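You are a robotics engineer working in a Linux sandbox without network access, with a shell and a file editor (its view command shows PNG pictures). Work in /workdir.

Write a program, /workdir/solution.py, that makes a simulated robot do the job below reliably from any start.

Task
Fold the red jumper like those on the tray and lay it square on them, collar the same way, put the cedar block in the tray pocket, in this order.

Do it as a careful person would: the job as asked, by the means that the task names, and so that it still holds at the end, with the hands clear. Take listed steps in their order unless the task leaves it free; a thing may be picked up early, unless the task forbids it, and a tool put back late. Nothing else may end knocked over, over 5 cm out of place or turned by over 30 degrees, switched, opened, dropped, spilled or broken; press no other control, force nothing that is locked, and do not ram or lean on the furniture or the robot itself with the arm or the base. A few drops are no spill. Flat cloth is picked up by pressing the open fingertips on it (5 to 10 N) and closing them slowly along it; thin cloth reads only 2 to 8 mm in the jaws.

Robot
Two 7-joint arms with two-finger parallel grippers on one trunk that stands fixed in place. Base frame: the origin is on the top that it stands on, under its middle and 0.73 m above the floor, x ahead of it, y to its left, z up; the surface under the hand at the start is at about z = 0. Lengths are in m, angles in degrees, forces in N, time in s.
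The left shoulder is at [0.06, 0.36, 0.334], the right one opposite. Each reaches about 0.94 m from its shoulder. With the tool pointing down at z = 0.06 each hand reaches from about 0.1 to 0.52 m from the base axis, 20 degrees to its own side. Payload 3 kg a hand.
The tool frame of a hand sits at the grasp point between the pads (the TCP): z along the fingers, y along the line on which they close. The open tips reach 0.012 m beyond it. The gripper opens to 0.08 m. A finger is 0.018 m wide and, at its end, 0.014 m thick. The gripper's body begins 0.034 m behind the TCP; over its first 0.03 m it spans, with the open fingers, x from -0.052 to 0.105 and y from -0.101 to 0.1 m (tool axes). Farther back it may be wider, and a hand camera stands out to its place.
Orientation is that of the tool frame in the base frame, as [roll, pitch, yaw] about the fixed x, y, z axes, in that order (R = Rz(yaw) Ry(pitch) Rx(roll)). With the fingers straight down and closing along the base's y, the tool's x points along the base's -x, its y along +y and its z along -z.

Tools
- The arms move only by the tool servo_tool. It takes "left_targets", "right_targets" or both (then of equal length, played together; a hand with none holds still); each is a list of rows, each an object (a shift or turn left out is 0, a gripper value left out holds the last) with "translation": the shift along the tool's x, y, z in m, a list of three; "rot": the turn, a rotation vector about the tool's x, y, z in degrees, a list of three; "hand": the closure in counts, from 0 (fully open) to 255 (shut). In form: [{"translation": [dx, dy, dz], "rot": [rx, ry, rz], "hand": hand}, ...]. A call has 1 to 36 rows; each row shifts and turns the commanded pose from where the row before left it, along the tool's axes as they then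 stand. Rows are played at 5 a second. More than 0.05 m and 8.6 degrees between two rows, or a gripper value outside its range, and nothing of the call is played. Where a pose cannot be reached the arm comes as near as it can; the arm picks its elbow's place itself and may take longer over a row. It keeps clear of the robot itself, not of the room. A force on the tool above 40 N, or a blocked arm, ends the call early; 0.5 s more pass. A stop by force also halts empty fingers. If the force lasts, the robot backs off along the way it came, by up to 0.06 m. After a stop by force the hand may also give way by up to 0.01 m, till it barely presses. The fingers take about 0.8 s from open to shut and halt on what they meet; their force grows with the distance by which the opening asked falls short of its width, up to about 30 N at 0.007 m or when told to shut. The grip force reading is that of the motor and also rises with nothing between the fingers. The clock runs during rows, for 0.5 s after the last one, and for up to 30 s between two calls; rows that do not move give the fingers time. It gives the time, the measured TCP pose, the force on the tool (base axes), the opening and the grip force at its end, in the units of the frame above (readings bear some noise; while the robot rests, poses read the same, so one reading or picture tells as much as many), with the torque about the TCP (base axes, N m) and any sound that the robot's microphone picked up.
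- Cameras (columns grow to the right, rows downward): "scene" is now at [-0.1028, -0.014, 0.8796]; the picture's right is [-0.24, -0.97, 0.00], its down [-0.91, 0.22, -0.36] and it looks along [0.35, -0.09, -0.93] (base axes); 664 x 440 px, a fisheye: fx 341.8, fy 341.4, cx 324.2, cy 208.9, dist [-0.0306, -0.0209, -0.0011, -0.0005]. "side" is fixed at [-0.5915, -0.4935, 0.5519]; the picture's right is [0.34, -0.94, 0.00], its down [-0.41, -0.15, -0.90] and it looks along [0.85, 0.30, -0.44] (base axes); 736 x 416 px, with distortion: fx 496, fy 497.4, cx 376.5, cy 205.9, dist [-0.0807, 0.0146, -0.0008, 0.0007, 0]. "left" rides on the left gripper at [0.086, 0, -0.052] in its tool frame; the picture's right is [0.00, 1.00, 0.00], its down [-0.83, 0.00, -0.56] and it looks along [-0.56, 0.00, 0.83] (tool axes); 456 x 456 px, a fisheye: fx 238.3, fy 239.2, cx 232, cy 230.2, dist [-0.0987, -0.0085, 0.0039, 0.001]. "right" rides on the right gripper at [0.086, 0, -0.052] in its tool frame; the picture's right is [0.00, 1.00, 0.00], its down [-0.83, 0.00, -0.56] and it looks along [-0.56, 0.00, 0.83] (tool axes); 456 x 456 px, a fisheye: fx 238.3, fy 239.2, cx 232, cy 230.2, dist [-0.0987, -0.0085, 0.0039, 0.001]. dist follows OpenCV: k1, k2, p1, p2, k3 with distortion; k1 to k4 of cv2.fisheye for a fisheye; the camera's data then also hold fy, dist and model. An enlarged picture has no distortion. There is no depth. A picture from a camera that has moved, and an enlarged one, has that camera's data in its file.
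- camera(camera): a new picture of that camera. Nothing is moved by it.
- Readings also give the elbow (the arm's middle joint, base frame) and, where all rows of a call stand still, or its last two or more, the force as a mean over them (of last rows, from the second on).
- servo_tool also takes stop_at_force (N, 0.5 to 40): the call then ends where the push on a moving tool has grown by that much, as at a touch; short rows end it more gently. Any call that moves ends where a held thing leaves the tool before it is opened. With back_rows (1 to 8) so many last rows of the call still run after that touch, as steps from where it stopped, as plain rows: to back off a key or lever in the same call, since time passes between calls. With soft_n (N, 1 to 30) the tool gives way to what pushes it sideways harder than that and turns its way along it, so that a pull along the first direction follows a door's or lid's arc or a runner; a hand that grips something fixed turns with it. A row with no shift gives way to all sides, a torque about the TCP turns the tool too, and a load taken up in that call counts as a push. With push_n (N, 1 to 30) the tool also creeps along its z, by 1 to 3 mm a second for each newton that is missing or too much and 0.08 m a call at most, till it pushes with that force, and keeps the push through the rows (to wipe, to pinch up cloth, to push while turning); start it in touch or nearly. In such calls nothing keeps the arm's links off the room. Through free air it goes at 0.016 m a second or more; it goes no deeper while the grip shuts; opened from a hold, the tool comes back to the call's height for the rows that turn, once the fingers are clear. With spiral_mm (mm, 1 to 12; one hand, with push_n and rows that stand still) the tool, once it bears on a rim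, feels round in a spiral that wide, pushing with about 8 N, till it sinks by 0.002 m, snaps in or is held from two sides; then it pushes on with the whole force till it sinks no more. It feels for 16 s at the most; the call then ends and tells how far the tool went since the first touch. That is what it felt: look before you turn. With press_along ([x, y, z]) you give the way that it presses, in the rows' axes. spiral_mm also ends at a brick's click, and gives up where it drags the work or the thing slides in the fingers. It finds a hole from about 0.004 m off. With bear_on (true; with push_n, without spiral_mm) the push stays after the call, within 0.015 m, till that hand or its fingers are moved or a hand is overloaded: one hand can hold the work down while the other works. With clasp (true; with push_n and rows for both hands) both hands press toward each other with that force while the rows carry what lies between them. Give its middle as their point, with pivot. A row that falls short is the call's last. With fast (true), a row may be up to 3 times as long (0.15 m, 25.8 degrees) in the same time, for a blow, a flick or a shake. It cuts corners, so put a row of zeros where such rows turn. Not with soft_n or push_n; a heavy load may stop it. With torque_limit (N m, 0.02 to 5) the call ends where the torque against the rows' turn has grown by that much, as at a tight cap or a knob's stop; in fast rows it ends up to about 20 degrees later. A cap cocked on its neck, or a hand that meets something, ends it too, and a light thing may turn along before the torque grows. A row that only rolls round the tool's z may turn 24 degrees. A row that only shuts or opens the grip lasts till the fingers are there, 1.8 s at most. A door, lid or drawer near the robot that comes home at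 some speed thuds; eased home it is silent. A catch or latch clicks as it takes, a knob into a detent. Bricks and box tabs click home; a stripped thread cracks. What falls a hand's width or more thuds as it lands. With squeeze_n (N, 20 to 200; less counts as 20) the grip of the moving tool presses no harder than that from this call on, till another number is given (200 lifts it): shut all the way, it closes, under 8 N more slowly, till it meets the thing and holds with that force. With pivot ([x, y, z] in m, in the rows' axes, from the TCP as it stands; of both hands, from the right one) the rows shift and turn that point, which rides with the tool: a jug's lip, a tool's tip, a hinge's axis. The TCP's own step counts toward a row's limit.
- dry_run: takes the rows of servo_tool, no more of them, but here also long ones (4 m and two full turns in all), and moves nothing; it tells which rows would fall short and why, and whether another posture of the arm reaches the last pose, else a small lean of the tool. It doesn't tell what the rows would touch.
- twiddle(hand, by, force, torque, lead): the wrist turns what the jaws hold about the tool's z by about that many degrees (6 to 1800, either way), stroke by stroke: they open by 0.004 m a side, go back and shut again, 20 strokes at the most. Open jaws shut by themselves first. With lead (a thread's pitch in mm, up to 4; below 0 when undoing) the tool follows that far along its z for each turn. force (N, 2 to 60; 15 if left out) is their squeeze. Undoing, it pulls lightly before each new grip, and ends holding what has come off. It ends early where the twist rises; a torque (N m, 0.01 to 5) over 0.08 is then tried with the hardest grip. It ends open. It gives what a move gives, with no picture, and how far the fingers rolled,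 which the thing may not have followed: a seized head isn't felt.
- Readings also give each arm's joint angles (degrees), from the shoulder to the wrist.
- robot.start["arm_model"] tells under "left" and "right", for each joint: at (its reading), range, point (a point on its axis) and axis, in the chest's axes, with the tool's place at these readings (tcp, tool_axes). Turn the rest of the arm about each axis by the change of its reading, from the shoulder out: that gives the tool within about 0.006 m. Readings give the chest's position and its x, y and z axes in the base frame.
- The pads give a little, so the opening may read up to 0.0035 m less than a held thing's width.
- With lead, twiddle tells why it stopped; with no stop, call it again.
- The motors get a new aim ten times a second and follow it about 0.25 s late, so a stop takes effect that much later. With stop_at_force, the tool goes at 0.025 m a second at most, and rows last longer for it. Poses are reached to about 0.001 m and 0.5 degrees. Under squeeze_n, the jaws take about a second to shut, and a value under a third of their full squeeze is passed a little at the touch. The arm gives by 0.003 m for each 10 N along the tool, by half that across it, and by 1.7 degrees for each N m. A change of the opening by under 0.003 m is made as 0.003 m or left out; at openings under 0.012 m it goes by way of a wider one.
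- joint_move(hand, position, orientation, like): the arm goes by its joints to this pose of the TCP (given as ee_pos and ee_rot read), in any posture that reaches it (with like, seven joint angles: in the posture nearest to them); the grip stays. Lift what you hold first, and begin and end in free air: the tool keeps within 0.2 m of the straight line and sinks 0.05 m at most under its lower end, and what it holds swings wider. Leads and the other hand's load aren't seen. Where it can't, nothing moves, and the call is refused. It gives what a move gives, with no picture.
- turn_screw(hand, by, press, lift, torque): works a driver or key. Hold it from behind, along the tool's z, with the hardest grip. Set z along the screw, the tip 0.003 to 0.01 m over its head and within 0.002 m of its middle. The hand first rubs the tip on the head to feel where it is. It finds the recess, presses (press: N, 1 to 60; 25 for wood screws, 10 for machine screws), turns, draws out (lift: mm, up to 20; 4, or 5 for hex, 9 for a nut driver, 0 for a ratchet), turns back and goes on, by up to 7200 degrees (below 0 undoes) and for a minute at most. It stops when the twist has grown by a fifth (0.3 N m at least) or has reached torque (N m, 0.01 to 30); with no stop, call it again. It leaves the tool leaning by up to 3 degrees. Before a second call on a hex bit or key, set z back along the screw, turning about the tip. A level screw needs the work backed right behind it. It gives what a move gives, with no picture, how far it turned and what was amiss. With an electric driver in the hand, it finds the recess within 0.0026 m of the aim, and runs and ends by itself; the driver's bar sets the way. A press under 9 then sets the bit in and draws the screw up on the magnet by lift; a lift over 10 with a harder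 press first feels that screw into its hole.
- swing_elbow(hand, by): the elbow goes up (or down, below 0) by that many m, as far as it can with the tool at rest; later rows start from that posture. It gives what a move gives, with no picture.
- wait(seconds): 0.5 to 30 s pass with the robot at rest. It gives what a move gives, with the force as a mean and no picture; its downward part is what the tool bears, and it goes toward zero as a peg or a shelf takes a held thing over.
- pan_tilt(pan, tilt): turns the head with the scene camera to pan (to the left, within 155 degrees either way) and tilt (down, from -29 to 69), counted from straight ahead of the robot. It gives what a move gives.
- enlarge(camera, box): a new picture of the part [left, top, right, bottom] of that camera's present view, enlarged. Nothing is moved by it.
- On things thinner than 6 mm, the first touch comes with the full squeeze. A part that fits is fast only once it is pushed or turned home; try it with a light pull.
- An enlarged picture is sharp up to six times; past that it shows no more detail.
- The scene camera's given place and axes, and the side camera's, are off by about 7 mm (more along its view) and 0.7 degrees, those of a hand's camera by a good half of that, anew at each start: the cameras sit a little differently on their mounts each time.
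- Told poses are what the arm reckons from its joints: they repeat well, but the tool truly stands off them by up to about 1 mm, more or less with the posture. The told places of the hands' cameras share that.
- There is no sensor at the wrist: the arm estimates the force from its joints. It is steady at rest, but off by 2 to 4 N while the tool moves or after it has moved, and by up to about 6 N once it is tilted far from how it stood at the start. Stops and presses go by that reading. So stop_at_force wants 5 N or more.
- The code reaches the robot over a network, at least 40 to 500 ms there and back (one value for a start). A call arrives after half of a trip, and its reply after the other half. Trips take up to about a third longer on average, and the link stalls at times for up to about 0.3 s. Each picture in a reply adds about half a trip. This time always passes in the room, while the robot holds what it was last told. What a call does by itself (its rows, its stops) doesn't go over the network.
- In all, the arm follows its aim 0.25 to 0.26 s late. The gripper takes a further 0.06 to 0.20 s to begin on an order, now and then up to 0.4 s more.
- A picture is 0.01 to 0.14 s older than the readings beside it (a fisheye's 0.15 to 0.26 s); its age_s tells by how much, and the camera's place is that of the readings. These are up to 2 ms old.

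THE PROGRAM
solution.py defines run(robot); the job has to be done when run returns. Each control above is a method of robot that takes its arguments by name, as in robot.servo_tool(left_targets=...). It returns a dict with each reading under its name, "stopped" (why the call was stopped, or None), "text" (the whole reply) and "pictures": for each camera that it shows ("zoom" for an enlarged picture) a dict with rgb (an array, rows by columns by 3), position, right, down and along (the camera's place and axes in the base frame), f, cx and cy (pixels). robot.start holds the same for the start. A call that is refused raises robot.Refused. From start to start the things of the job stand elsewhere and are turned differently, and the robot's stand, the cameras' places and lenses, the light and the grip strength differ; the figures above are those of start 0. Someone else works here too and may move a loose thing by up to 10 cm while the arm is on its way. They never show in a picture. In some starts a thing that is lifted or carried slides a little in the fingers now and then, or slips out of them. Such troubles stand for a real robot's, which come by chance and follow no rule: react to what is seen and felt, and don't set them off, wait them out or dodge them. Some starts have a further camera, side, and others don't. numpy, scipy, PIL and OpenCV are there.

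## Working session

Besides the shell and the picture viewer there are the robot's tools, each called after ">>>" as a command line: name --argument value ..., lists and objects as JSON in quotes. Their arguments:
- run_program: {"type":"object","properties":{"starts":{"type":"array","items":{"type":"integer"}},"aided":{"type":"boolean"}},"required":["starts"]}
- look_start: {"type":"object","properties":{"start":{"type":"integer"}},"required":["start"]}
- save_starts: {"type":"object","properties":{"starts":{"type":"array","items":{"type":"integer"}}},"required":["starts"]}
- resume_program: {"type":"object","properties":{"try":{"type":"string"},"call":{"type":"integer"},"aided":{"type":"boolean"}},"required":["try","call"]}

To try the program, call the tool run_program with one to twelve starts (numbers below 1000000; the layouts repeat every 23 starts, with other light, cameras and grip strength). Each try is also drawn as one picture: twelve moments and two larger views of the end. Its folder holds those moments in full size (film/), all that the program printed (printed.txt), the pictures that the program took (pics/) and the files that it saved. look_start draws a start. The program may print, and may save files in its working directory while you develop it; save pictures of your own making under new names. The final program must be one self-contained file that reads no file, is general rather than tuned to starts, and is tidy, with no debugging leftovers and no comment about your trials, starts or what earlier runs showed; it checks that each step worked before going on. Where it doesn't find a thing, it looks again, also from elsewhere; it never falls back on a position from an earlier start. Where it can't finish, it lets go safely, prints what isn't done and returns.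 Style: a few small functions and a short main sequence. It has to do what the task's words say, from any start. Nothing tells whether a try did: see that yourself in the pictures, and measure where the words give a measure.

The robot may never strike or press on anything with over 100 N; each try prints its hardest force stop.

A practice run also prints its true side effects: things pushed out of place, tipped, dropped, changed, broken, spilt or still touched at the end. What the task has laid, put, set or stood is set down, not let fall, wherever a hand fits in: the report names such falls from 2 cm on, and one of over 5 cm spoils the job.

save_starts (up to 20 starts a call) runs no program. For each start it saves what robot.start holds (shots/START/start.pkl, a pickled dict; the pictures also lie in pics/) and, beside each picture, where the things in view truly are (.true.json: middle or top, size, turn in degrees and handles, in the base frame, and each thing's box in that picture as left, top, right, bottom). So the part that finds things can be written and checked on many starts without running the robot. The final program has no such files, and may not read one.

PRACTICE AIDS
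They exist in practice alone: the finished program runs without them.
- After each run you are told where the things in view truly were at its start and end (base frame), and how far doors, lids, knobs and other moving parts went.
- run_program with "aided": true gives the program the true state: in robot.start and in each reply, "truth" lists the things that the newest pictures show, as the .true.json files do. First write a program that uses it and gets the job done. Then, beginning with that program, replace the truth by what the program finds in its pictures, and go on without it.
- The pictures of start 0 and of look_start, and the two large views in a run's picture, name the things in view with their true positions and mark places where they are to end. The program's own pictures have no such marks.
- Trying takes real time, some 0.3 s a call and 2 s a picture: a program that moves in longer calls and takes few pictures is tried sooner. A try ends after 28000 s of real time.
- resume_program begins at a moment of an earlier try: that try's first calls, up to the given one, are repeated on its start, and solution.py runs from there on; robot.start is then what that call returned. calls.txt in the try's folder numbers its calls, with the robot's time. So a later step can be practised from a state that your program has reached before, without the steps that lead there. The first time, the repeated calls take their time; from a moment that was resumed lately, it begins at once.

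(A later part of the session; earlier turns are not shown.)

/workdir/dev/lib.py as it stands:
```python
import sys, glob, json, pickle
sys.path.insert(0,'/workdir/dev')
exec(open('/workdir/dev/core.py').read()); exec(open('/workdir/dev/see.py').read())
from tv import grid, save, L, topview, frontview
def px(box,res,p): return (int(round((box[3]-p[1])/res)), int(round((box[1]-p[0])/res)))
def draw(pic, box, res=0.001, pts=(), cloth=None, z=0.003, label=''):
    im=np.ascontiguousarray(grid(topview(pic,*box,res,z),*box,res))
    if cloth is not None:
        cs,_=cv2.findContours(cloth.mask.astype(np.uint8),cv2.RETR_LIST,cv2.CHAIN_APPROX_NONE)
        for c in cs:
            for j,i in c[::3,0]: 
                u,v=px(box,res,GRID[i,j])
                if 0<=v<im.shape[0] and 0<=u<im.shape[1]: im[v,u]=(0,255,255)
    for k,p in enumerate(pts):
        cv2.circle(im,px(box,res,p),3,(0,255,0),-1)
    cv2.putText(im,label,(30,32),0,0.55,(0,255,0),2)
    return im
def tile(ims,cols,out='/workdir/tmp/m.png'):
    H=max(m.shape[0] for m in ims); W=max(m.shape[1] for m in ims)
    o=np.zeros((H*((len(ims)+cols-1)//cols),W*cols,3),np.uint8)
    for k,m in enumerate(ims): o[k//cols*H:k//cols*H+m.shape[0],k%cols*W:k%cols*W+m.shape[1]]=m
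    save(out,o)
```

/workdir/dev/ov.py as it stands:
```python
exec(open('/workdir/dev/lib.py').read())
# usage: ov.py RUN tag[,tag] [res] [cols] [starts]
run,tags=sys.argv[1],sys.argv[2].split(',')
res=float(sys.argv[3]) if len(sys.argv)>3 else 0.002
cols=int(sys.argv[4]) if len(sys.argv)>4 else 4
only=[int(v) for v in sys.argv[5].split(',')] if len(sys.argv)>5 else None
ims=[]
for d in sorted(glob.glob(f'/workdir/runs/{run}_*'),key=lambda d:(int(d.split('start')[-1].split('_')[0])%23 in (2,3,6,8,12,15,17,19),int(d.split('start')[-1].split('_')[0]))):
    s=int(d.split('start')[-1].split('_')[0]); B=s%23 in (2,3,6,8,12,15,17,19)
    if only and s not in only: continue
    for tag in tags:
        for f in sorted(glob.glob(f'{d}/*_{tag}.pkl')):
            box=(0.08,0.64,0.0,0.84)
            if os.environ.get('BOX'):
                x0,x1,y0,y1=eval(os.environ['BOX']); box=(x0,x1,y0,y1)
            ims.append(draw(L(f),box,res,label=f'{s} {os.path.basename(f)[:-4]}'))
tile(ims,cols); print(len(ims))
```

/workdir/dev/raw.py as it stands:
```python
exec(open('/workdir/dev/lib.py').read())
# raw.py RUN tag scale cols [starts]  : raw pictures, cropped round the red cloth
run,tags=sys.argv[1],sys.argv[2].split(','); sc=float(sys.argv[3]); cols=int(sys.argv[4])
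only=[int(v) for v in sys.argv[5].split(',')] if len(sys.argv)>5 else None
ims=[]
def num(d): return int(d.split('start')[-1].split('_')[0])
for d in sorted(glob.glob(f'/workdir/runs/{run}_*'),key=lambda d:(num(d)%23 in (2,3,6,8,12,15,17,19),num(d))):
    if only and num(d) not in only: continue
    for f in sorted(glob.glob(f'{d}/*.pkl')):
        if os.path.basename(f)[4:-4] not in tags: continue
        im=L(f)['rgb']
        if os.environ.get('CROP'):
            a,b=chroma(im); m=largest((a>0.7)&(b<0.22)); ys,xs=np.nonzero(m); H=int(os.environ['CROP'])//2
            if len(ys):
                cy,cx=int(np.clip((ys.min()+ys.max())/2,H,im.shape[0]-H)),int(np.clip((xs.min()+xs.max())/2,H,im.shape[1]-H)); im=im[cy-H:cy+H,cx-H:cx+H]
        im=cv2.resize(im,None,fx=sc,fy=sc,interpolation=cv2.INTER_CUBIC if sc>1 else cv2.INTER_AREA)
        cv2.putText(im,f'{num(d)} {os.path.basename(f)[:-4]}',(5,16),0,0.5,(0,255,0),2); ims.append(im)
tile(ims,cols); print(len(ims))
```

>>> run_program --starts '[0,5,33,28,24,62,50,2,8,26,35,52]' --aided true

```text
start 0: the program ran to its end; ended at 41 s after 20 calls; force stops 0; side effects: jumper is still touched; picture: runs/017_start0/film.png
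truly, at the start (base frame, m): red jumper middle [0.144, -0.689, 0.023], its own corners (two of the hem, then the upper outer ends) [[0.121, -0.622, 0.003], [0.22, -0.787, 0.003], [0.138, -0.76, 0.035], [0.118, -0.665, 0.001]], the middle of its top edge [0.207, -0.698, 0.004], 19% lying open; cedar block middle [0.006, -0.122, 0.011], turned 39.0 degrees; tray pocket top [0.372, -0.019, 0.006], turned -111.0 degrees; knitwear tray middle [0.259, 0.025, 0.015], turned -111.0 degrees
truly, at the end (base frame, m): red jumper middle [0.464, -0.593, 0.153], its own corners (two of the hem, then the upper outer ends) [[0.473, -0.399, 0.006], [0.449, -0.643, 0.412], [0.474, -0.674, 0.253], [0.481, -0.554, 0.004]], the middle of its top edge [0.523, -0.629, 0.107], 17% lying open; cedar block middle [0.006, -0.122, 0.011], turned 39.0 degrees; tray pocket top [0.372, -0.019, 0.006], turned -111.0 degrees; knitwear tray middle [0.259, 0.025, 0.015], turned -111.0 degrees; folded grey jumper middle [0.203, 0.041, 0.044], turned -110.0 degrees; folded cream jumper middle [0.208, 0.046, 0.019], turned -113.0 degrees

start 5: the program ran to its end; ended at 74 s after 31 calls; force stops 0; side effects: none; picture: runs/017_start5/film.png
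truly, at the start (base frame, m): red jumper middle [0.126, -0.657, 0.023], its own corners (two of the hem, then the upper outer ends) [[0.093, -0.595, 0.003], [0.217, -0.742, 0.003], [0.131, -0.729, 0.035], [0.097, -0.638, 0.001]], the middle of its top edge [0.189, -0.656, 0.004], 19% lying open; cedar block middle [0.004, -0.183, 0.011], turned 82.0 degrees; tray pocket top [0.383, -0.03, 0.006], turned -93.0 degrees; knitwear tray middle [0.262, -0.023, 0.015], turned -93.0 degrees; folded grey jumper middle [0.204, -0.025, 0.044], turned -92.0 degrees; folded cream jumper middle [0.213, -0.017, 0.019], turned -95.0 degrees
truly, at the end (base frame, m): red jumper middle [0.414, -0.301, 0.007], its own corners (two of the hem, then the upper outer ends) [[0.53, 0.055, 0.012], [0.513, -0.638, 0.008], [0.358, -0.465, 0.001], [0.36, -0.148, 0.027]], the middle of its top edge [0.307, -0.302, 0.002], 63% lying open; cedar block middle [0.004, -0.183, 0.011], turned 82.0 degrees; tray pocket top [0.383, -0.03, 0.006], turned -93.0 degrees; knitwear tray middle [0.262, -0.023, 0.015], turned -93.0 degrees; folded grey jumper middle [0.204, -0.025, 0.044], turned -92.0 degrees; folded cream jumper middle [0.213, -0.017, 0.019], turned -95.0 degrees

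start 33: the program ran to its end; ended at 106 s after 44 calls; force stops 0; side effects: none; picture: runs/017_start33/film.png
truly, at the start (base frame, m): red jumper middle [0.112, -0.597, 0.023], its own corners (two of the hem, then the upper outer ends) [[0.058, -0.552, 0.003], [0.228, -0.642, 0.003], [0.143, -0.661, 0.035], [0.078, -0.59, 0.001]], the middle of its top edge [0.17, -0.572, 0.004], 19% lying open; cedar block middle [0.033, -0.135, 0.011], turned 132.0 degrees; tray pocket top [0.365, 0.146, 0.006], turned -64.0 degrees
truly, at the end (base frame, m): red jumper middle [0.373, -0.275, 0.017], its own corners (two of the hem, then the upper outer ends) [[0.304, -0.335, 0.027], [0.313, -0.193, 0.024], [0.36, -0.346, 0.045], [0.363, -0.232, 0.031]], the middle of its top edge [0.306, -0.271, 0.002], 29% lying open; cedar block middle [0.033, -0.135, 0.011], turned 132.0 degrees; tray pocket top [0.365, 0.146, 0.006], turned -64.0 degrees; folded grey jumper middle [0.206, 0.062, 0.044], turned -63.0 degrees; folded cream jumper middle [0.205, 0.08, 0.019], turned -65.0 degrees; knitwear tray middle [0.256, 0.092, 0.015], turned -64.0 degrees; red spindle cap middle [0.172, -0.36, -0.294], turned -90.0 degrees; swift foot middle [0.262, -0.07, -0.297], turned -90.0 degrees

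start 28: the program ran to its end; ended at 64 s after 31 calls; force stops 0; side effects: jumper is still touched; picture: runs/017_start28/film.png
truly, at the start (base frame, m): red jumper middle [0.126, -0.657, 0.023], its own corners (two of the hem, then the upper outer ends) [[0.093, -0.595, 0.003], [0.217, -0.742, 0.003], [0.131, -0.729, 0.035], [0.097, -0.638, 0.001]], the middle of its top edge [0.189, -0.656, 0.004], 19% lying open; cedar block middle [0.004, -0.183, 0.011], turned 82.0 degrees; tray pocket top [0.383, -0.029, 0.006], turned -93.0 degrees; knitwear tray middle [0.262, -0.023, 0.015], turned -93.0 degrees; folded grey jumper middle [0.204, -0.025, 0.044], turned -92.0 degrees; folded cream jumper middle [0.213, -0.017, 0.019], turned -95.0 degrees
truly, at the end (base frame, m): red jumper middle [0.432, -0.376, 0.025], its own corners (two of the hem, then the upper outer ends) [[0.436, -0.395, 0.134], [0.552, -0.632, 0.04], [0.389, -0.469, 0.001], [0.379, -0.293, 0.021]], the middle of its top edge [0.331, -0.309, 0.002], 45% lying open; cedar block middle [0.004, -0.183, 0.011], turned 82.0 degrees; tray pocket top [0.383, -0.029, 0.006], turned -93.0 degrees; skein peg middle [0.327, -0.41, -0.257], turned -90.0 degrees; skein peg middle [0.327, -0.32, -0.257], turned -90.0 degrees; knitwear tray middle [0.262, -0.023, 0.015], turned -93.0 degrees

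start 24: the program ran to its end; ended at 72 s after 31 calls; force stops 0; side effects: jumper is still touched; picture: runs/017_start24/film.png
truly, at the start (base frame, m): red jumper middle [0.163, -0.692, 0.023], its own corners (two of the hem, then the upper outer ends) [[0.114, -0.642, 0.003], [0.275, -0.747, 0.003], [0.189, -0.759, 0.035], [0.13, -0.682, 0.001]], the middle of its top edge [0.224, -0.673, 0.004], 19% lying open; cedar block middle [0.013, -0.156, 0.011], turned 9.0 degrees; tray pocket top [0.369, 0.094, 0.006], turned -90.0 degrees
truly, at the end (base frame, m): red jumper middle [0.42, -0.345, 0.03], its own corners (two of the hem, then the upper outer ends) [[0.471, -0.352, 0.173], [0.552, -0.605, 0.039], [0.384, -0.44, 0.001], [0.373, -0.241, 0.03]], the middle of its top edge [0.321, -0.287, 0.002], 47% lying open; cedar block middle [0.013, -0.156, 0.011], turned 9.0 degrees; skein peg middle [0.327, -0.41, -0.257], turned -90.0 degrees

start 62: the program ran to its end; ended at 76 s after 32 calls; force stops 0; side effects: none; picture: runs/017_start62/film.png
truly, at the start (base frame, m): red jumper middle [0.064, -0.64, 0.023], its own corners (two of the hem, then the upper outer ends) [[0.052, -0.571, 0.003], [0.123, -0.749, 0.003], [0.046, -0.71, 0.035], [0.042, -0.613, 0.001]], the middle of its top edge [0.124, -0.659, 0.004], 18% lying open; cedar block middle [-0.004, -0.185, 0.011], turned 127.0 degrees; tray pocket top [0.388, -0.046, 0.006], turned -78.0 degrees; knitwear tray middle [0.269, -0.071, 0.015], turned -78.0 degrees; folded grey jumper middle [0.214, -0.089, 0.044], turned -77.0 degrees; folded cream jumper middle [0.215, -0.068, 0.019], turned -79.0 degrees
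truly, at the end (base frame, m): red jumper middle [0.407, -0.306, 0.009], its own corners (two of the hem, then the upper outer ends) [[0.512, 0.033, 0.009], [0.524, -0.639, 0.003], [0.348, -0.465, 0.001], [0.358, -0.148, 0.023]], the middle of its top edge [0.306, -0.308, 0.002], 60% lying open; cedar block middle [-0.004, -0.185, 0.011], turned 127.0 degrees; tray pocket top [0.388, -0.046, 0.006], turned -78.0 degrees; knitwear tray middle [0.269, -0.071, 0.015], turned -78.0 degrees; folded grey jumper middle [0.214, -0.089, 0.044], turned -77.0 degrees; folded cream jumper middle [0.215, -0.068, 0.019], turned -79.0 degrees

start 50: the program ran to its end; ended at 77 s after 33 calls; force stops 0; side effects: none; picture: runs/017_start50/film.png
truly, at the start (base frame, m): red jumper middle [0.197, -0.608, 0.023], its own corners (two of the hem, then the upper outer ends) [[0.158, -0.55, 0.003], [0.297, -0.683, 0.003], [0.21, -0.679, 0.035], [0.167, -0.592, 0.001]], the middle of its top edge [0.26, -0.601, 0.004], 19% lying open; cedar block middle [0.0, -0.117, 0.011], turned -96.0 degrees; tray pocket top [0.391, 0.06, 0.006], turned -89.0 degrees
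truly, at the end (base frame, m): red jumper middle [0.417, -0.283, 0.008], its own corners (two of the hem, then the upper outer ends) [[0.522, 0.063, 0.006], [0.538, -0.602, 0.003], [0.355, -0.442, 0.001], [0.387, -0.132, 0.001]], the middle of its top edge [0.33, -0.283, 0.002], 60% lying open; cedar block middle [0.0, -0.117, 0.011], turned -96.0 degrees; tray pocket top [0.391, 0.06, 0.006], turned -89.0 degrees; knitwear tray middle [0.27, 0.057, 0.015], turned -89.0 degrees; folded grey jumper middle [0.212, 0.05, 0.044], turned -87.0 degrees; folded cream jumper middle [0.217, 0.058, 0.019], turned -90.0 degrees

start 2: the program ran to its end; ended at 226 s after 96 calls; force stops 0; side effects: none; picture: runs/017_start2/film.png
truly, at the start (base frame, m): red jumper middle [0.268, 0.689, 0.023], its own corners (two of the hem, then the upper outer ends) [[0.296, 0.624, 0.003], [0.183, 0.78, 0.003], [0.268, 0.76, 0.035], [0.296, 0.668, 0.001]], the middle of its top edge [0.204, 0.692, 0.004], 18% lying open; cedar block middle [0.408, 0.178, 0.011], turned -119.0 degrees; tray pocket top [0.141, -0.059, 0.006], turned 96.0 degrees; folded grey jumper middle [0.319, -0.034, 0.044], turned 98.0 degrees; folded cream jumper middle [0.317, -0.048, 0.019], turned 95.0 degrees
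truly, at the end (base frame, m): red jumper middle [0.28, -0.047, 0.07], its own corners (two of the hem, then the upper outer ends) [[0.206, -0.002, 0.056], [0.218, -0.184, 0.004], [0.221, -0.023, 0.063], [0.225, -0.086, 0.065]], the middle of its top edge [0.221, -0.008, 0.086], 21% lying open; cedar block middle [0.417, -0.379, 0.011], turned -180.0 degrees; tray pocket top [0.141, -0.059, 0.006], turned 96.0 degrees; folded grey jumper middle [0.319, -0.034, 0.044], turned 98.0 degrees; folded cream jumper middle [0.317, -0.048, 0.019], turned 95.0 degrees; knitwear tray middle [0.262, -0.046, 0.015], turned 96.0 degrees

start 8: the program ran to its end; ended at 204 s after 91 calls; force stops 0; side effects: none; picture: runs/017_start8/film.png
truly, at the start (base frame, m): red jumper middle [0.258, 0.582, 0.023], its own corners (two of the hem, then the upper outer ends) [[0.291, 0.521, 0.003], [0.166, 0.667, 0.003], [0.252, 0.654, 0.035], [0.287, 0.564, 0.001]], the middle of its top edge [0.194, 0.581, 0.004], 19% lying open; cedar block middle [0.339, 0.055, 0.011], turned 35.0 degrees; tray pocket top [0.112, -0.125, 0.006], turned 88.0 degrees; folded grey jumper middle [0.291, -0.126, 0.044], turned 89.0 degrees; folded cream jumper middle [0.284, -0.133, 0.019], turned 87.0 degrees
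truly, at the end (base frame, m): red jumper middle [0.292, -0.103, 0.071], its own corners (two of the hem, then the upper outer ends) [[0.184, -0.094, 0.028], [0.21, -0.277, 0.002], [0.246, -0.085, 0.058], [0.408, -0.1, 0.111]], the middle of its top edge [0.248, -0.08, 0.091], 24% lying open; cedar block middle [0.356, -0.38, 0.011], turned 0.0 degrees; tray pocket top [0.112, -0.125, 0.006], turned 88.0 degrees; folded grey jumper middle [0.291, -0.126, 0.044], turned 89.0 degrees; folded cream jumper middle [0.284, -0.133, 0.019], turned 87.0 degrees; knitwear tray middle [0.233, -0.129, 0.015], turned 88.0 degrees

start 26: the program ran to its end; ended at 12 s after 10 calls; force stops 0; side effects: cedar is still touched; picture: runs/017_start26/film.png
truly, at the start (base frame, m): red jumper middle [0.287, 0.67, 0.023], its own corners (two of the hem, then the upper outer ends) [[0.311, 0.604, 0.003], [0.208, 0.766, 0.003], [0.291, 0.741, 0.035], [0.313, 0.647, 0.001]], the middle of its top edge [0.223, 0.677, 0.004], 19% lying open; cedar block middle [0.371, 0.134, 0.011], turned 21.0 degrees; tray pocket top [0.12, -0.032, 0.006], turned 83.0 degrees; folded grey jumper middle [0.299, -0.048, 0.044], turned 84.0 degrees; folded cream jumper middle [0.291, -0.055, 0.019], turned 82.0 degrees; knitwear tray middle [0.241, -0.046, 0.015], turned 83.0 degrees
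truly, at the end (base frame, m): red jumper middle [0.287, 0.67, 0.023], its own corners (two of the hem, then the upper outer ends) [[0.311, 0.604, 0.003], [0.208, 0.766, 0.003], [0.291, 0.741, 0.035], [0.313, 0.647, 0.001]], the middle of its top edge [0.223, 0.677, 0.004], 19% lying open; cedar block middle [0.323, 0.166, 0.011], turned 21.0 degrees; tray pocket top [0.12, -0.032, 0.006], turned 83.0 degrees; folded grey jumper middle [0.299, -0.048, 0.044], turned 84.0 degrees; folded cream jumper middle [0.291, -0.055, 0.019], turned 82.0 degrees; knitwear tray middle [0.241, -0.046, 0.015], turned 83.0 degrees

start 35: the program ran to its end; ended at 142 s after 65 calls; force stops 1, the hardest at 40 N; side effects: none; picture: runs/017_start35/film.png
truly, at the start (base frame, m): red jumper middle [0.232, 0.577, 0.023], its own corners (two of the hem, then the upper outer ends) [[0.287, 0.534, 0.003], [0.114, 0.618, 0.003], [0.198, 0.64, 0.035], [0.266, 0.572, 0.001]], the middle of its top edge [0.174, 0.551, 0.004], 19% lying open; cedar block middle [0.37, 0.164, 0.011], turned 79.0 degrees; tray pocket top [0.134, -0.065, 0.006], turned 85.0 degrees; folded grey jumper middle [0.313, -0.076, 0.044], turned 86.0 degrees; folded cream jumper middle [0.304, -0.083, 0.019], turned 83.0 degrees; knitwear tray middle [0.255, -0.076, 0.015], turned 85.0 degrees
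truly, at the end (base frame, m): red jumper middle [0.313, -0.049, 0.079], its own corners (two of the hem, then the upper outer ends) [[0.266, 0.018, 0.089], [0.379, 0.031, 0.002], [0.357, 0.029, 0.084], [0.254, -0.092, 0.058]], the middle of its top edge [0.289, -0.081, 0.106], 17% lying open; cedar block middle [0.419, -0.379, 0.011], turned -1.0 degrees; tray pocket top [0.134, -0.065, 0.006], turned 85.0 degrees; folded grey jumper middle [0.313, -0.076, 0.044], turned 86.0 degrees; folded cream jumper middle [0.304, -0.083, 0.019], turned 83.0 degrees; knitwear tray middle [0.255, -0.076, 0.015], turned 85.0 degrees

start 52: the program ran to its end; ended at 230 s after 90 calls; force stops 0; side effects: none; picture: runs/017_start52/film.png
truly, at the start (base frame, m): red jumper middle [0.278, 0.681, 0.023], its own corners (two of the hem, then the upper outer ends) [[0.302, 0.615, 0.003], [0.199, 0.777, 0.003], [0.282, 0.752, 0.035], [0.304, 0.658, 0.001]], the middle of its top edge [0.215, 0.688, 0.004], 19% lying open; cedar block middle [0.404, 0.185, 0.011], turned 87.0 degrees; tray pocket top [0.151, -0.033, 0.006], turned 86.0 degrees; folded grey jumper middle [0.33, -0.039, 0.044], turned 88.0 degrees; folded cream jumper middle [0.321, -0.046, 0.019], turned 85.0 degrees
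truly, at the end (base frame, m): red jumper middle [0.295, -0.027, 0.073], its own corners (two of the hem, then the upper outer ends) [[0.297, 0.075, 0.036], [0.28, 0.019, 0.066], [0.274, -0.009, 0.073], [0.383, -0.039, 0.064]], the middle of its top edge [0.247, -0.012, 0.092], 20% lying open; cedar block middle [0.407, -0.38, 0.011], turned 0.0 degrees; tray pocket top [0.151, -0.033, 0.006], turned 86.0 degrees; folded grey jumper middle [0.33, -0.039, 0.044], turned 88.0 degrees; folded cream jumper middle [0.321, -0.046, 0.019], turned 85.0 degrees; knitwear tray middle [0.272, -0.041, 0.015], turned 86.0 degrees
```

```bash
cd /workdir; for s in 0 5 24 28 33 50 62 26; do echo "## $s"; grep -B7 -A12 TROUBLE runs/017_start$s/log.txt | cut -c1-260 | grep -v '^  File\|~~~\|\^\^\^'; done
```

```text
## 0
    T [[0.472, 0.211, 0.123], [0.431, 0.211, 0.759], [0.478, 0.233, 0.602], [0.444, 0.156, 0.33]] [0.503, 0.165, 0.458] 0.09 0.792
[16] servo_tool real 36 sim 38.0  
    near [0.46  0.631 0.422] [-47.   0.   0.] F [-0.2, -0.2, -0.9] w 0.0045 q [4, -17, -34, 120, -10, 74, -73] elb [0.04 0.41 0.66] 
    T [[0.473, 0.399, 0.006], [0.449, 0.643, 0.413], [0.466, 0.68, 0.256], [0.482, 0.554, 0.004]] [0.514, 0.649, 0.108] 0.17 0.44
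[17] joint_move real 29 sim 40.8  
    far [0.42  0.241 0.24 ] [90. -0. -5.] F [-0.7, 1.0, -0.9] w 0.08 q [59, 35, 0, 81, -3, 68, -29] elb [ 0.19 -0.15  0.55] 
cuff [0.445 0.401] [-0.208  0.978]
TROUBLE Traceback (most recent call last):
    both = spread(b)
    pinch(b, {FAR: b.stance(FAR, g, 0.019, b.yaw_for(FAR, g, heading(d), 90))}, 0.05)
    raise Trouble(f"the {self.name[hand]} hand can't reach {np.round(xy * self.mirror[:2], 2)}")
<run_path>.Trouble: the left hand can't reach [ 0.44 -0.4 ]

## 5
    far [ 0.515 -0.028  0.114] [90.  0.  0.] F [0.2, -0.6, -0.9] w 0.035 q [42, 22, -6, 125, 4, 34, -57] elb [ 0.21 -0.24  0.6 ] 
[27] joint_move real 2 sim 68.9  
    far [ 0.42 -0.12  0.22] [90.  0. 30.] F [0.7, 1.2, -1.3] w 0.035 q [66, -16, -37, 156, 39, 27, -95] elb [ 0.1  -0.4   0.66] 
[28] joint_move real 5 sim 73.4  
    near [0.488 0.297 0.342] [  0. -20.  -0.] F [2.1, -2.6, -0.1] w 0.0354 q [15, -8, -7, 123, 2, 84, 7] elb [0.1  0.36 0.66] 
    T [[0.53, -0.055, 0.012], [0.513, 0.638, 0.008], [0.358, 0.465, 0.001], [0.36, 0.148, 0.027]] [0.307, 0.302, 0.002] 0.63 0.036
survey [0.446 0.301] turn 1.236 length 0.199 0.198 wide 0.25
TROUBLE Traceback (most recent call last):
    level_hem(b, f, length)
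    spots = {h: b.stance(h, f.at(SIDE[h] * 0.098, length - 0.012), 0.019, f.turn - 90 * SIDE[h]) for h in HANDS}
    raise Trouble(f"the {self.name[hand]} hand can't reach {np.round(xy * self.mirror[:2], 2)}")
<run_path>.Trouble: the right hand can't reach [ 0.26 -0.4 ]

## 24
    T [[0.56, -0.069, 0.054], [0.552, 0.605, 0.039], [0.383, 0.44, 0.001], [0.365, 0.123, 0.001]] [0.321, 0.286, 0.002] 0.63 0.069
frame [0.476 0.282]
[27] servo_tool real 53 sim 68.3  
    far [0.508 0.342 0.193] [18. 10. 16.] F [-1.8, 0.6, -1.8] w 0.0036 q [68, 55, -18, 63, 19, 46, 31] elb [ 0.2  -0.09  0.45] 
    T [[0.498, 0.338, 0.191], [0.552, 0.605, 0.039], [0.384, 0.44, 0.001], [0.375, 0.239, 0.041]] [0.321, 0.287, 0.002] 0.48 0.205
[29] servo_tool real 17 sim 70.3  ['left hand out of reach, approached as far as the arm can: row 2 (row 2: the arm would meet the other arm; short by 0.008 m and 2.0 degrees)']
    far [0.482 0.354 0.174] [-30.   0.   0.] F [0.6, 2.1, -0.1] w 0.0036 q [71, 56, -19, 63, 20, 46, 41] elb [ 0.18 -0.08  0.44] 
TROUBLE Traceback (most recent call last):
    fold(b, f, FAR, hug); b.go(FAR, aside[FAR])
    b.move({h: way}, speed=0.12); b.tr()
    self.check(self.play(rows), ways)
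    raise Trouble(reply["stopped"] or "a hand fell short")
<run_path>.Trouble: a hand fell short
## 28
    T [[0.573, -0.056, 0.046], [0.552, 0.632, 0.04], [0.388, 0.469, 0.001], [0.382, 0.15, 0.026]] [0.331, 0.309, 0.002] 0.62 0.068
frame [0.486 0.31 ]
[27] servo_tool real 57 sim 62.1  
    far [0.519 0.37  0.188] [18. 16. 25.] F [0.6, 0.5, 2.0] w 0.0045 q [69, 58, -17, 62, 22, 33, 30] elb [ 0.2  -0.08  0.44] 
    T [[0.502, 0.362, 0.169], [0.552, 0.632, 0.04], [0.389, 0.469, 0.001], [0.379, 0.293, 0.034]] [0.331, 0.309, 0.002] 0.46 0.2
[29] servo_tool real 17 sim 63.6  ['left hand out of reach, approached as far as the arm can: row 4 (row 4: the arm would meet the other arm; short by 0.007 m and 2.0 degrees)']
    far [0.457 0.396 0.15 ] [-30.   3.   7.] F [-0.6, -0.7, 1.4] w 0.0045 q [74, 61, -19, 62, 25, 33, 51] elb [ 0.17 -0.06  0.42] 
TROUBLE Traceback (most recent call last):
    fold(b, f, FAR, hug); b.go(FAR, aside[FAR])
    b.move({h: way}, speed=0.12); b.tr()
    self.check(self.play(rows), ways)
    raise Trouble(reply["stopped"] or "a hand fell short")
<run_path>.Trouble: a hand fell short
## 33
    T [[0.304, 0.335, 0.027], [0.313, 0.193, 0.024], [0.36, 0.346, 0.045], [0.363, 0.232, 0.031]] [0.306, 0.271, 0.002] 0.29 0.061
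package 0.213 0.01 0.003 0.198
[40] joint_move real 3 sim 101.7  
    near [0.282 0.347 0.122] [-61. -27.  20.] F [-0.5, 0.7, -0.3] w 0.0302 q [33, -12, -23, 167, -22, 57, -32] elb [0.08 0.38 0.66] 
[41] joint_move REFUSED it found no way there; nothing moved
[42] servo_tool real 3 sim 104.7  ['left hand out of reach, approached as far as the arm can: row 9 (row 9: the arm would meet the other arm; short by 0.018 m and 1.0 degrees)']
    far [0.287 0.182 0.126] [90.  6. 10.] F [-0.2, -1.4, -0.3] w 0.0296 q [96, 24, -27, 127, 25, 20, -40] elb [ 0.07 -0.16  0.59] 
TROUBLE 5)
    pinch(b, spots, width)
    b.go(h, p + 0.09 * UP)
    return self.move({hand: [p]})
    self.check(self.play(rows), ways)
## 50
    far [ 0.529 -0.055  0.115] [90.  0.  0.] F [0.5, 0.4, -2.3] w 0.0348 q [29, 21, 4, 125, -2, 33, -55] elb [ 0.22 -0.26  0.6 ] 
[29] joint_move real 3 sim 70.8  
    far [ 0.42 -0.12  0.22] [90.  0. 30.] F [1.2, 0.0, -2.1] w 0.0348 q [67, -16, -38, 156, 38, 27, -94] elb [ 0.1  -0.4   0.66] 
[30] joint_move real 5 sim 75.4  
    near [0.502 0.27  0.342] [  0. -20.  -0.] F [-3.0, 0.2, -1.4] w 0.0348 q [16, -5, -6, 120, 3, 84, 10] elb [0.12 0.35 0.66] 
    T [[0.522, -0.063, 0.006], [0.538, 0.602, 0.003], [0.355, 0.442, 0.001], [0.387, 0.132, 0.001]] [0.33, 0.283, 0.002] 0.6 0.028
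survey [0.452 0.288] turn 1.144 length 0.194 0.192 wide 0.248
TROUBLE Traceback (most recent call last):
    level_hem(b, f, length)
    spots = {h: b.stance(h, f.at(SIDE[h] * 0.098, length - 0.012), 0.019, f.turn - 90 * SIDE[h]) for h in HANDS}
    raise Trouble(f"the {self.name[hand]} hand can't reach {np.round(xy * self.mirror[:2], 2)}")
<run_path>.Trouble: the right hand can't reach [ 0.27 -0.38]

## 62
[28] servo_tool real 12 sim 69.2  
    near [0.521 0.625 0.114] [-104.    0.    0.] F [-0.1, -0.9, -2.0] w 0.0346 q [42, 58, -75, 125, 70, 61, -176] elb [0.32 0.23 0.48] 
    far [ 0.52  -0.024  0.115] [90.  0.  0.] F [0.7, -1.8, 0.0] w 0.0346 q [42, 23, -6, 123, 4, 34, -57] elb [ 0.21 -0.23  0.59] 
[29] joint_move real 3 sim 71.3  
    far [ 0.419 -0.12   0.22 ] [90.  0. 30.] F [0.6, -1.5, -2.8] w 0.0346 q [67, -16, -38, 156, 38, 27, -94] elb [ 0.1  -0.41  0.66] 
[30] joint_move real 4 sim 74.7 stopped (right hand): the arm was blocked (hand on something outside); the commanded pose is now the measured  ['the right wrist leant on something, up to 38 N', 'stopped (right hand): the arm was blocked (hand on something outs
    near [0.506 0.386 0.126] [  0. -20.  -0.] F [1.5, -0.2, -1.1] w 0.0346 q [24, 23, -36, 124, 34, 73, -78] elb [0.25 0.33 0.6 ] 
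TROUBLE  = survey(b, f, 'Tlay')
    cloth = look(b, f.at(0, 0.09), tag)
    b.go(NEAR, view(xy, height, 0))
    self.check(reply, [hand])
    raise Trouble(reply["stopped"] or "a hand fell short")
<run_path>.Trouble: stopped (right hand): the arm was blocked (hand on something outside); the commanded pose is now the measured one
## 26
    near [0.313 0.6   0.371] [  0. -20.   0.] F [1.8, 0.1, -0.4] w 0.0799 q [-70, -31, 29, 139, 0, 83, -47] elb [0.06 0.25 0.64] 
    T [[0.311, 0.604, 0.003], [0.208, 0.766, 0.003], [0.291, 0.741, 0.035], [0.313, 0.647, 0.001]] [0.223, 0.677, 0.004] 0.19 0.07
edges 0.462 0.87
[6] joint_move real 3 sim 9.6  
    far [0.43  0.156 0.172] [ 21. -19.  -7.] F [-0.4, -1.4, 0.4] w 0.0799 q [45, 35, 8, 90, 6, 72, 29] elb [ 0.23 -0.18  0.54] 
[8] servo_tool real 2 sim 11.7  
    far [0.373 0.139 0.033] [21.  0.  0.] F [-5.4, -7.1, 30.7] w 0.0595 q [52, 36, 6, 118, -4, 25, 39] elb [ 0.21 -0.16  0.54] 
TROUBLE l last):
    both = spread(b)
    park(b)
    b.move({FAR: [pose(p, 0.1, yaw), pose(p, 0.018, yaw)]}, opening=0.06); b.fingers([FAR], [0])
    self.check(self.play(rows), ways)
```

```bash
cd /workdir && BOX="(0.1,0.66,-0.1,0.7)" python3 dev/ov.py 017 Tlay,hem,two 0.002 5
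```

```text
17
```

View /workdir/tmp/m.png

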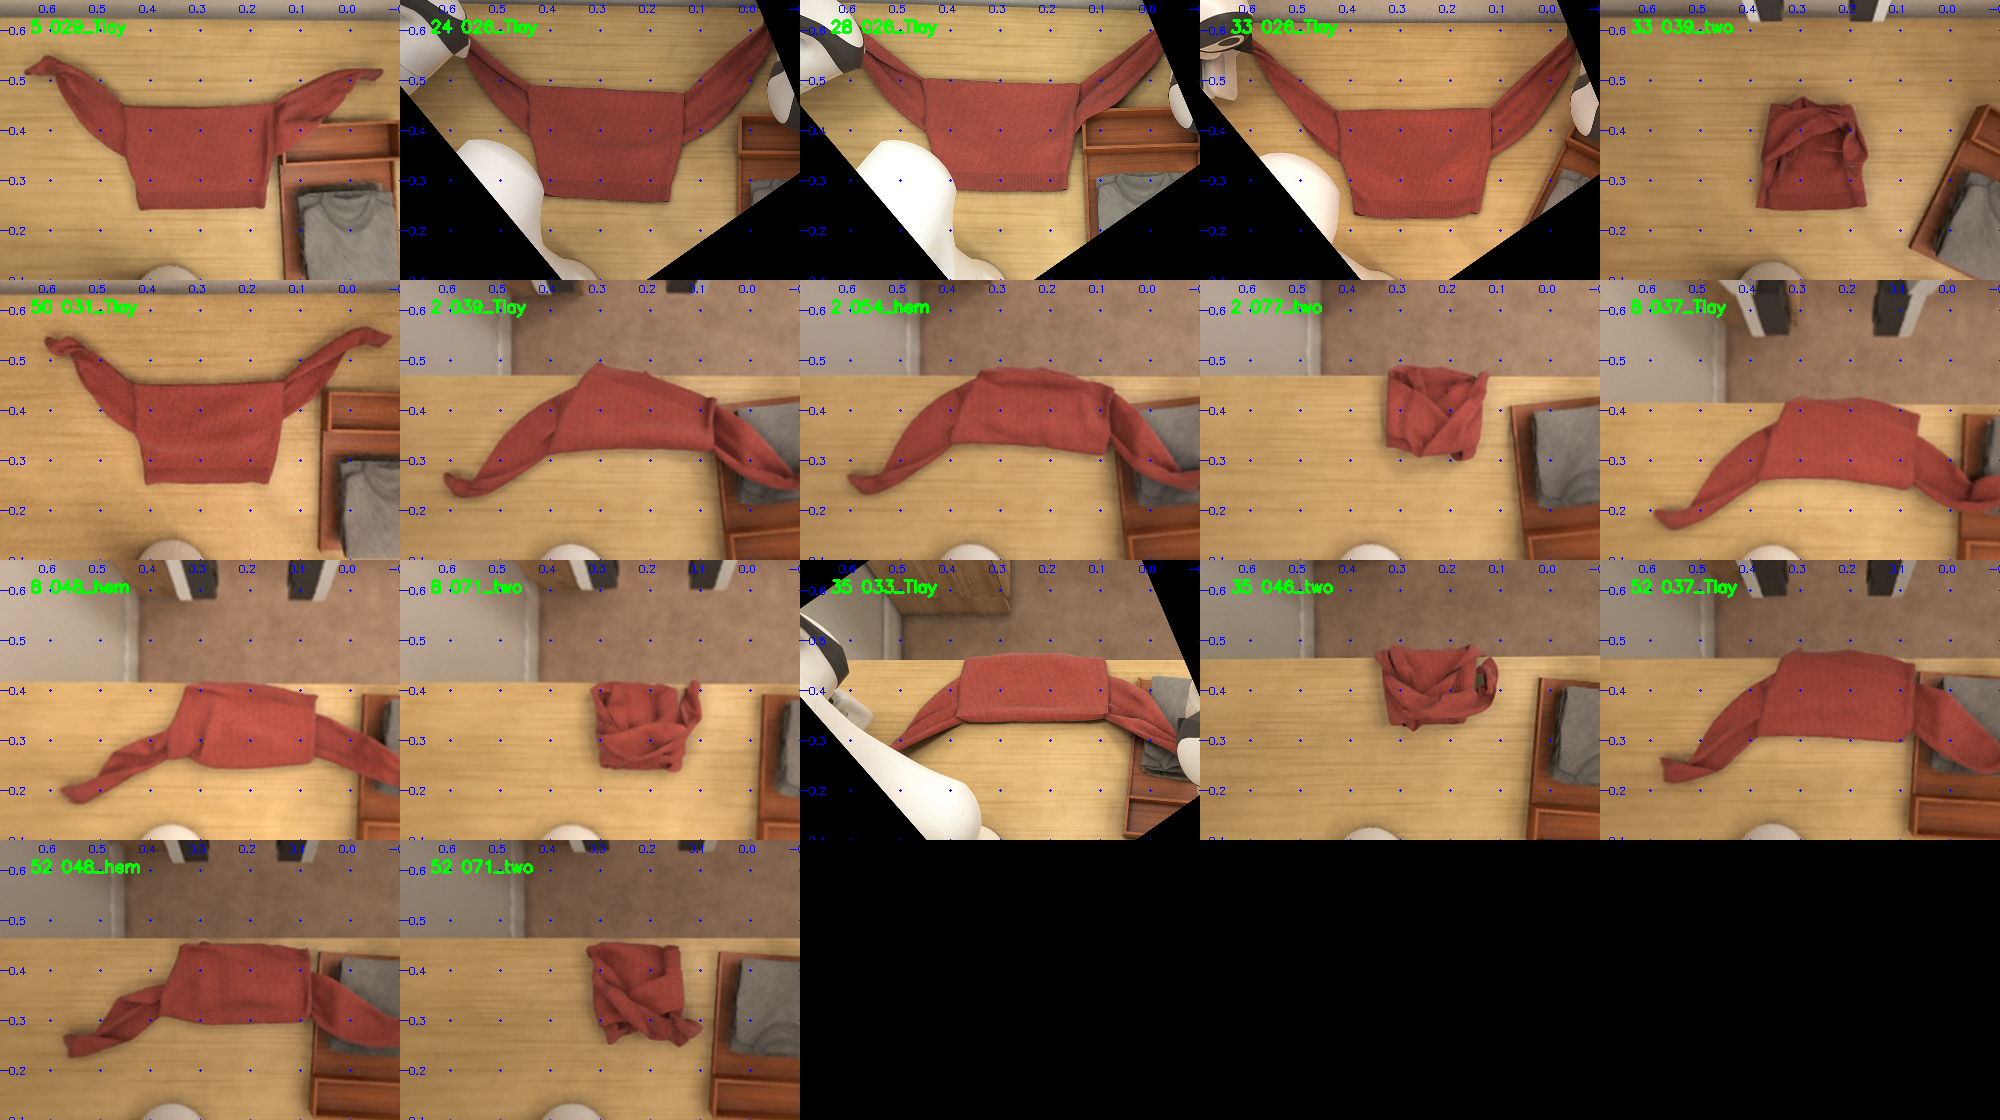

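```bash
cd /workdir && CROP=300 python3 dev/raw.py 017 two,carry,carryscene,over,down,final,finalside 1.0 7 2,8,35,52,33
```

```text
29
```

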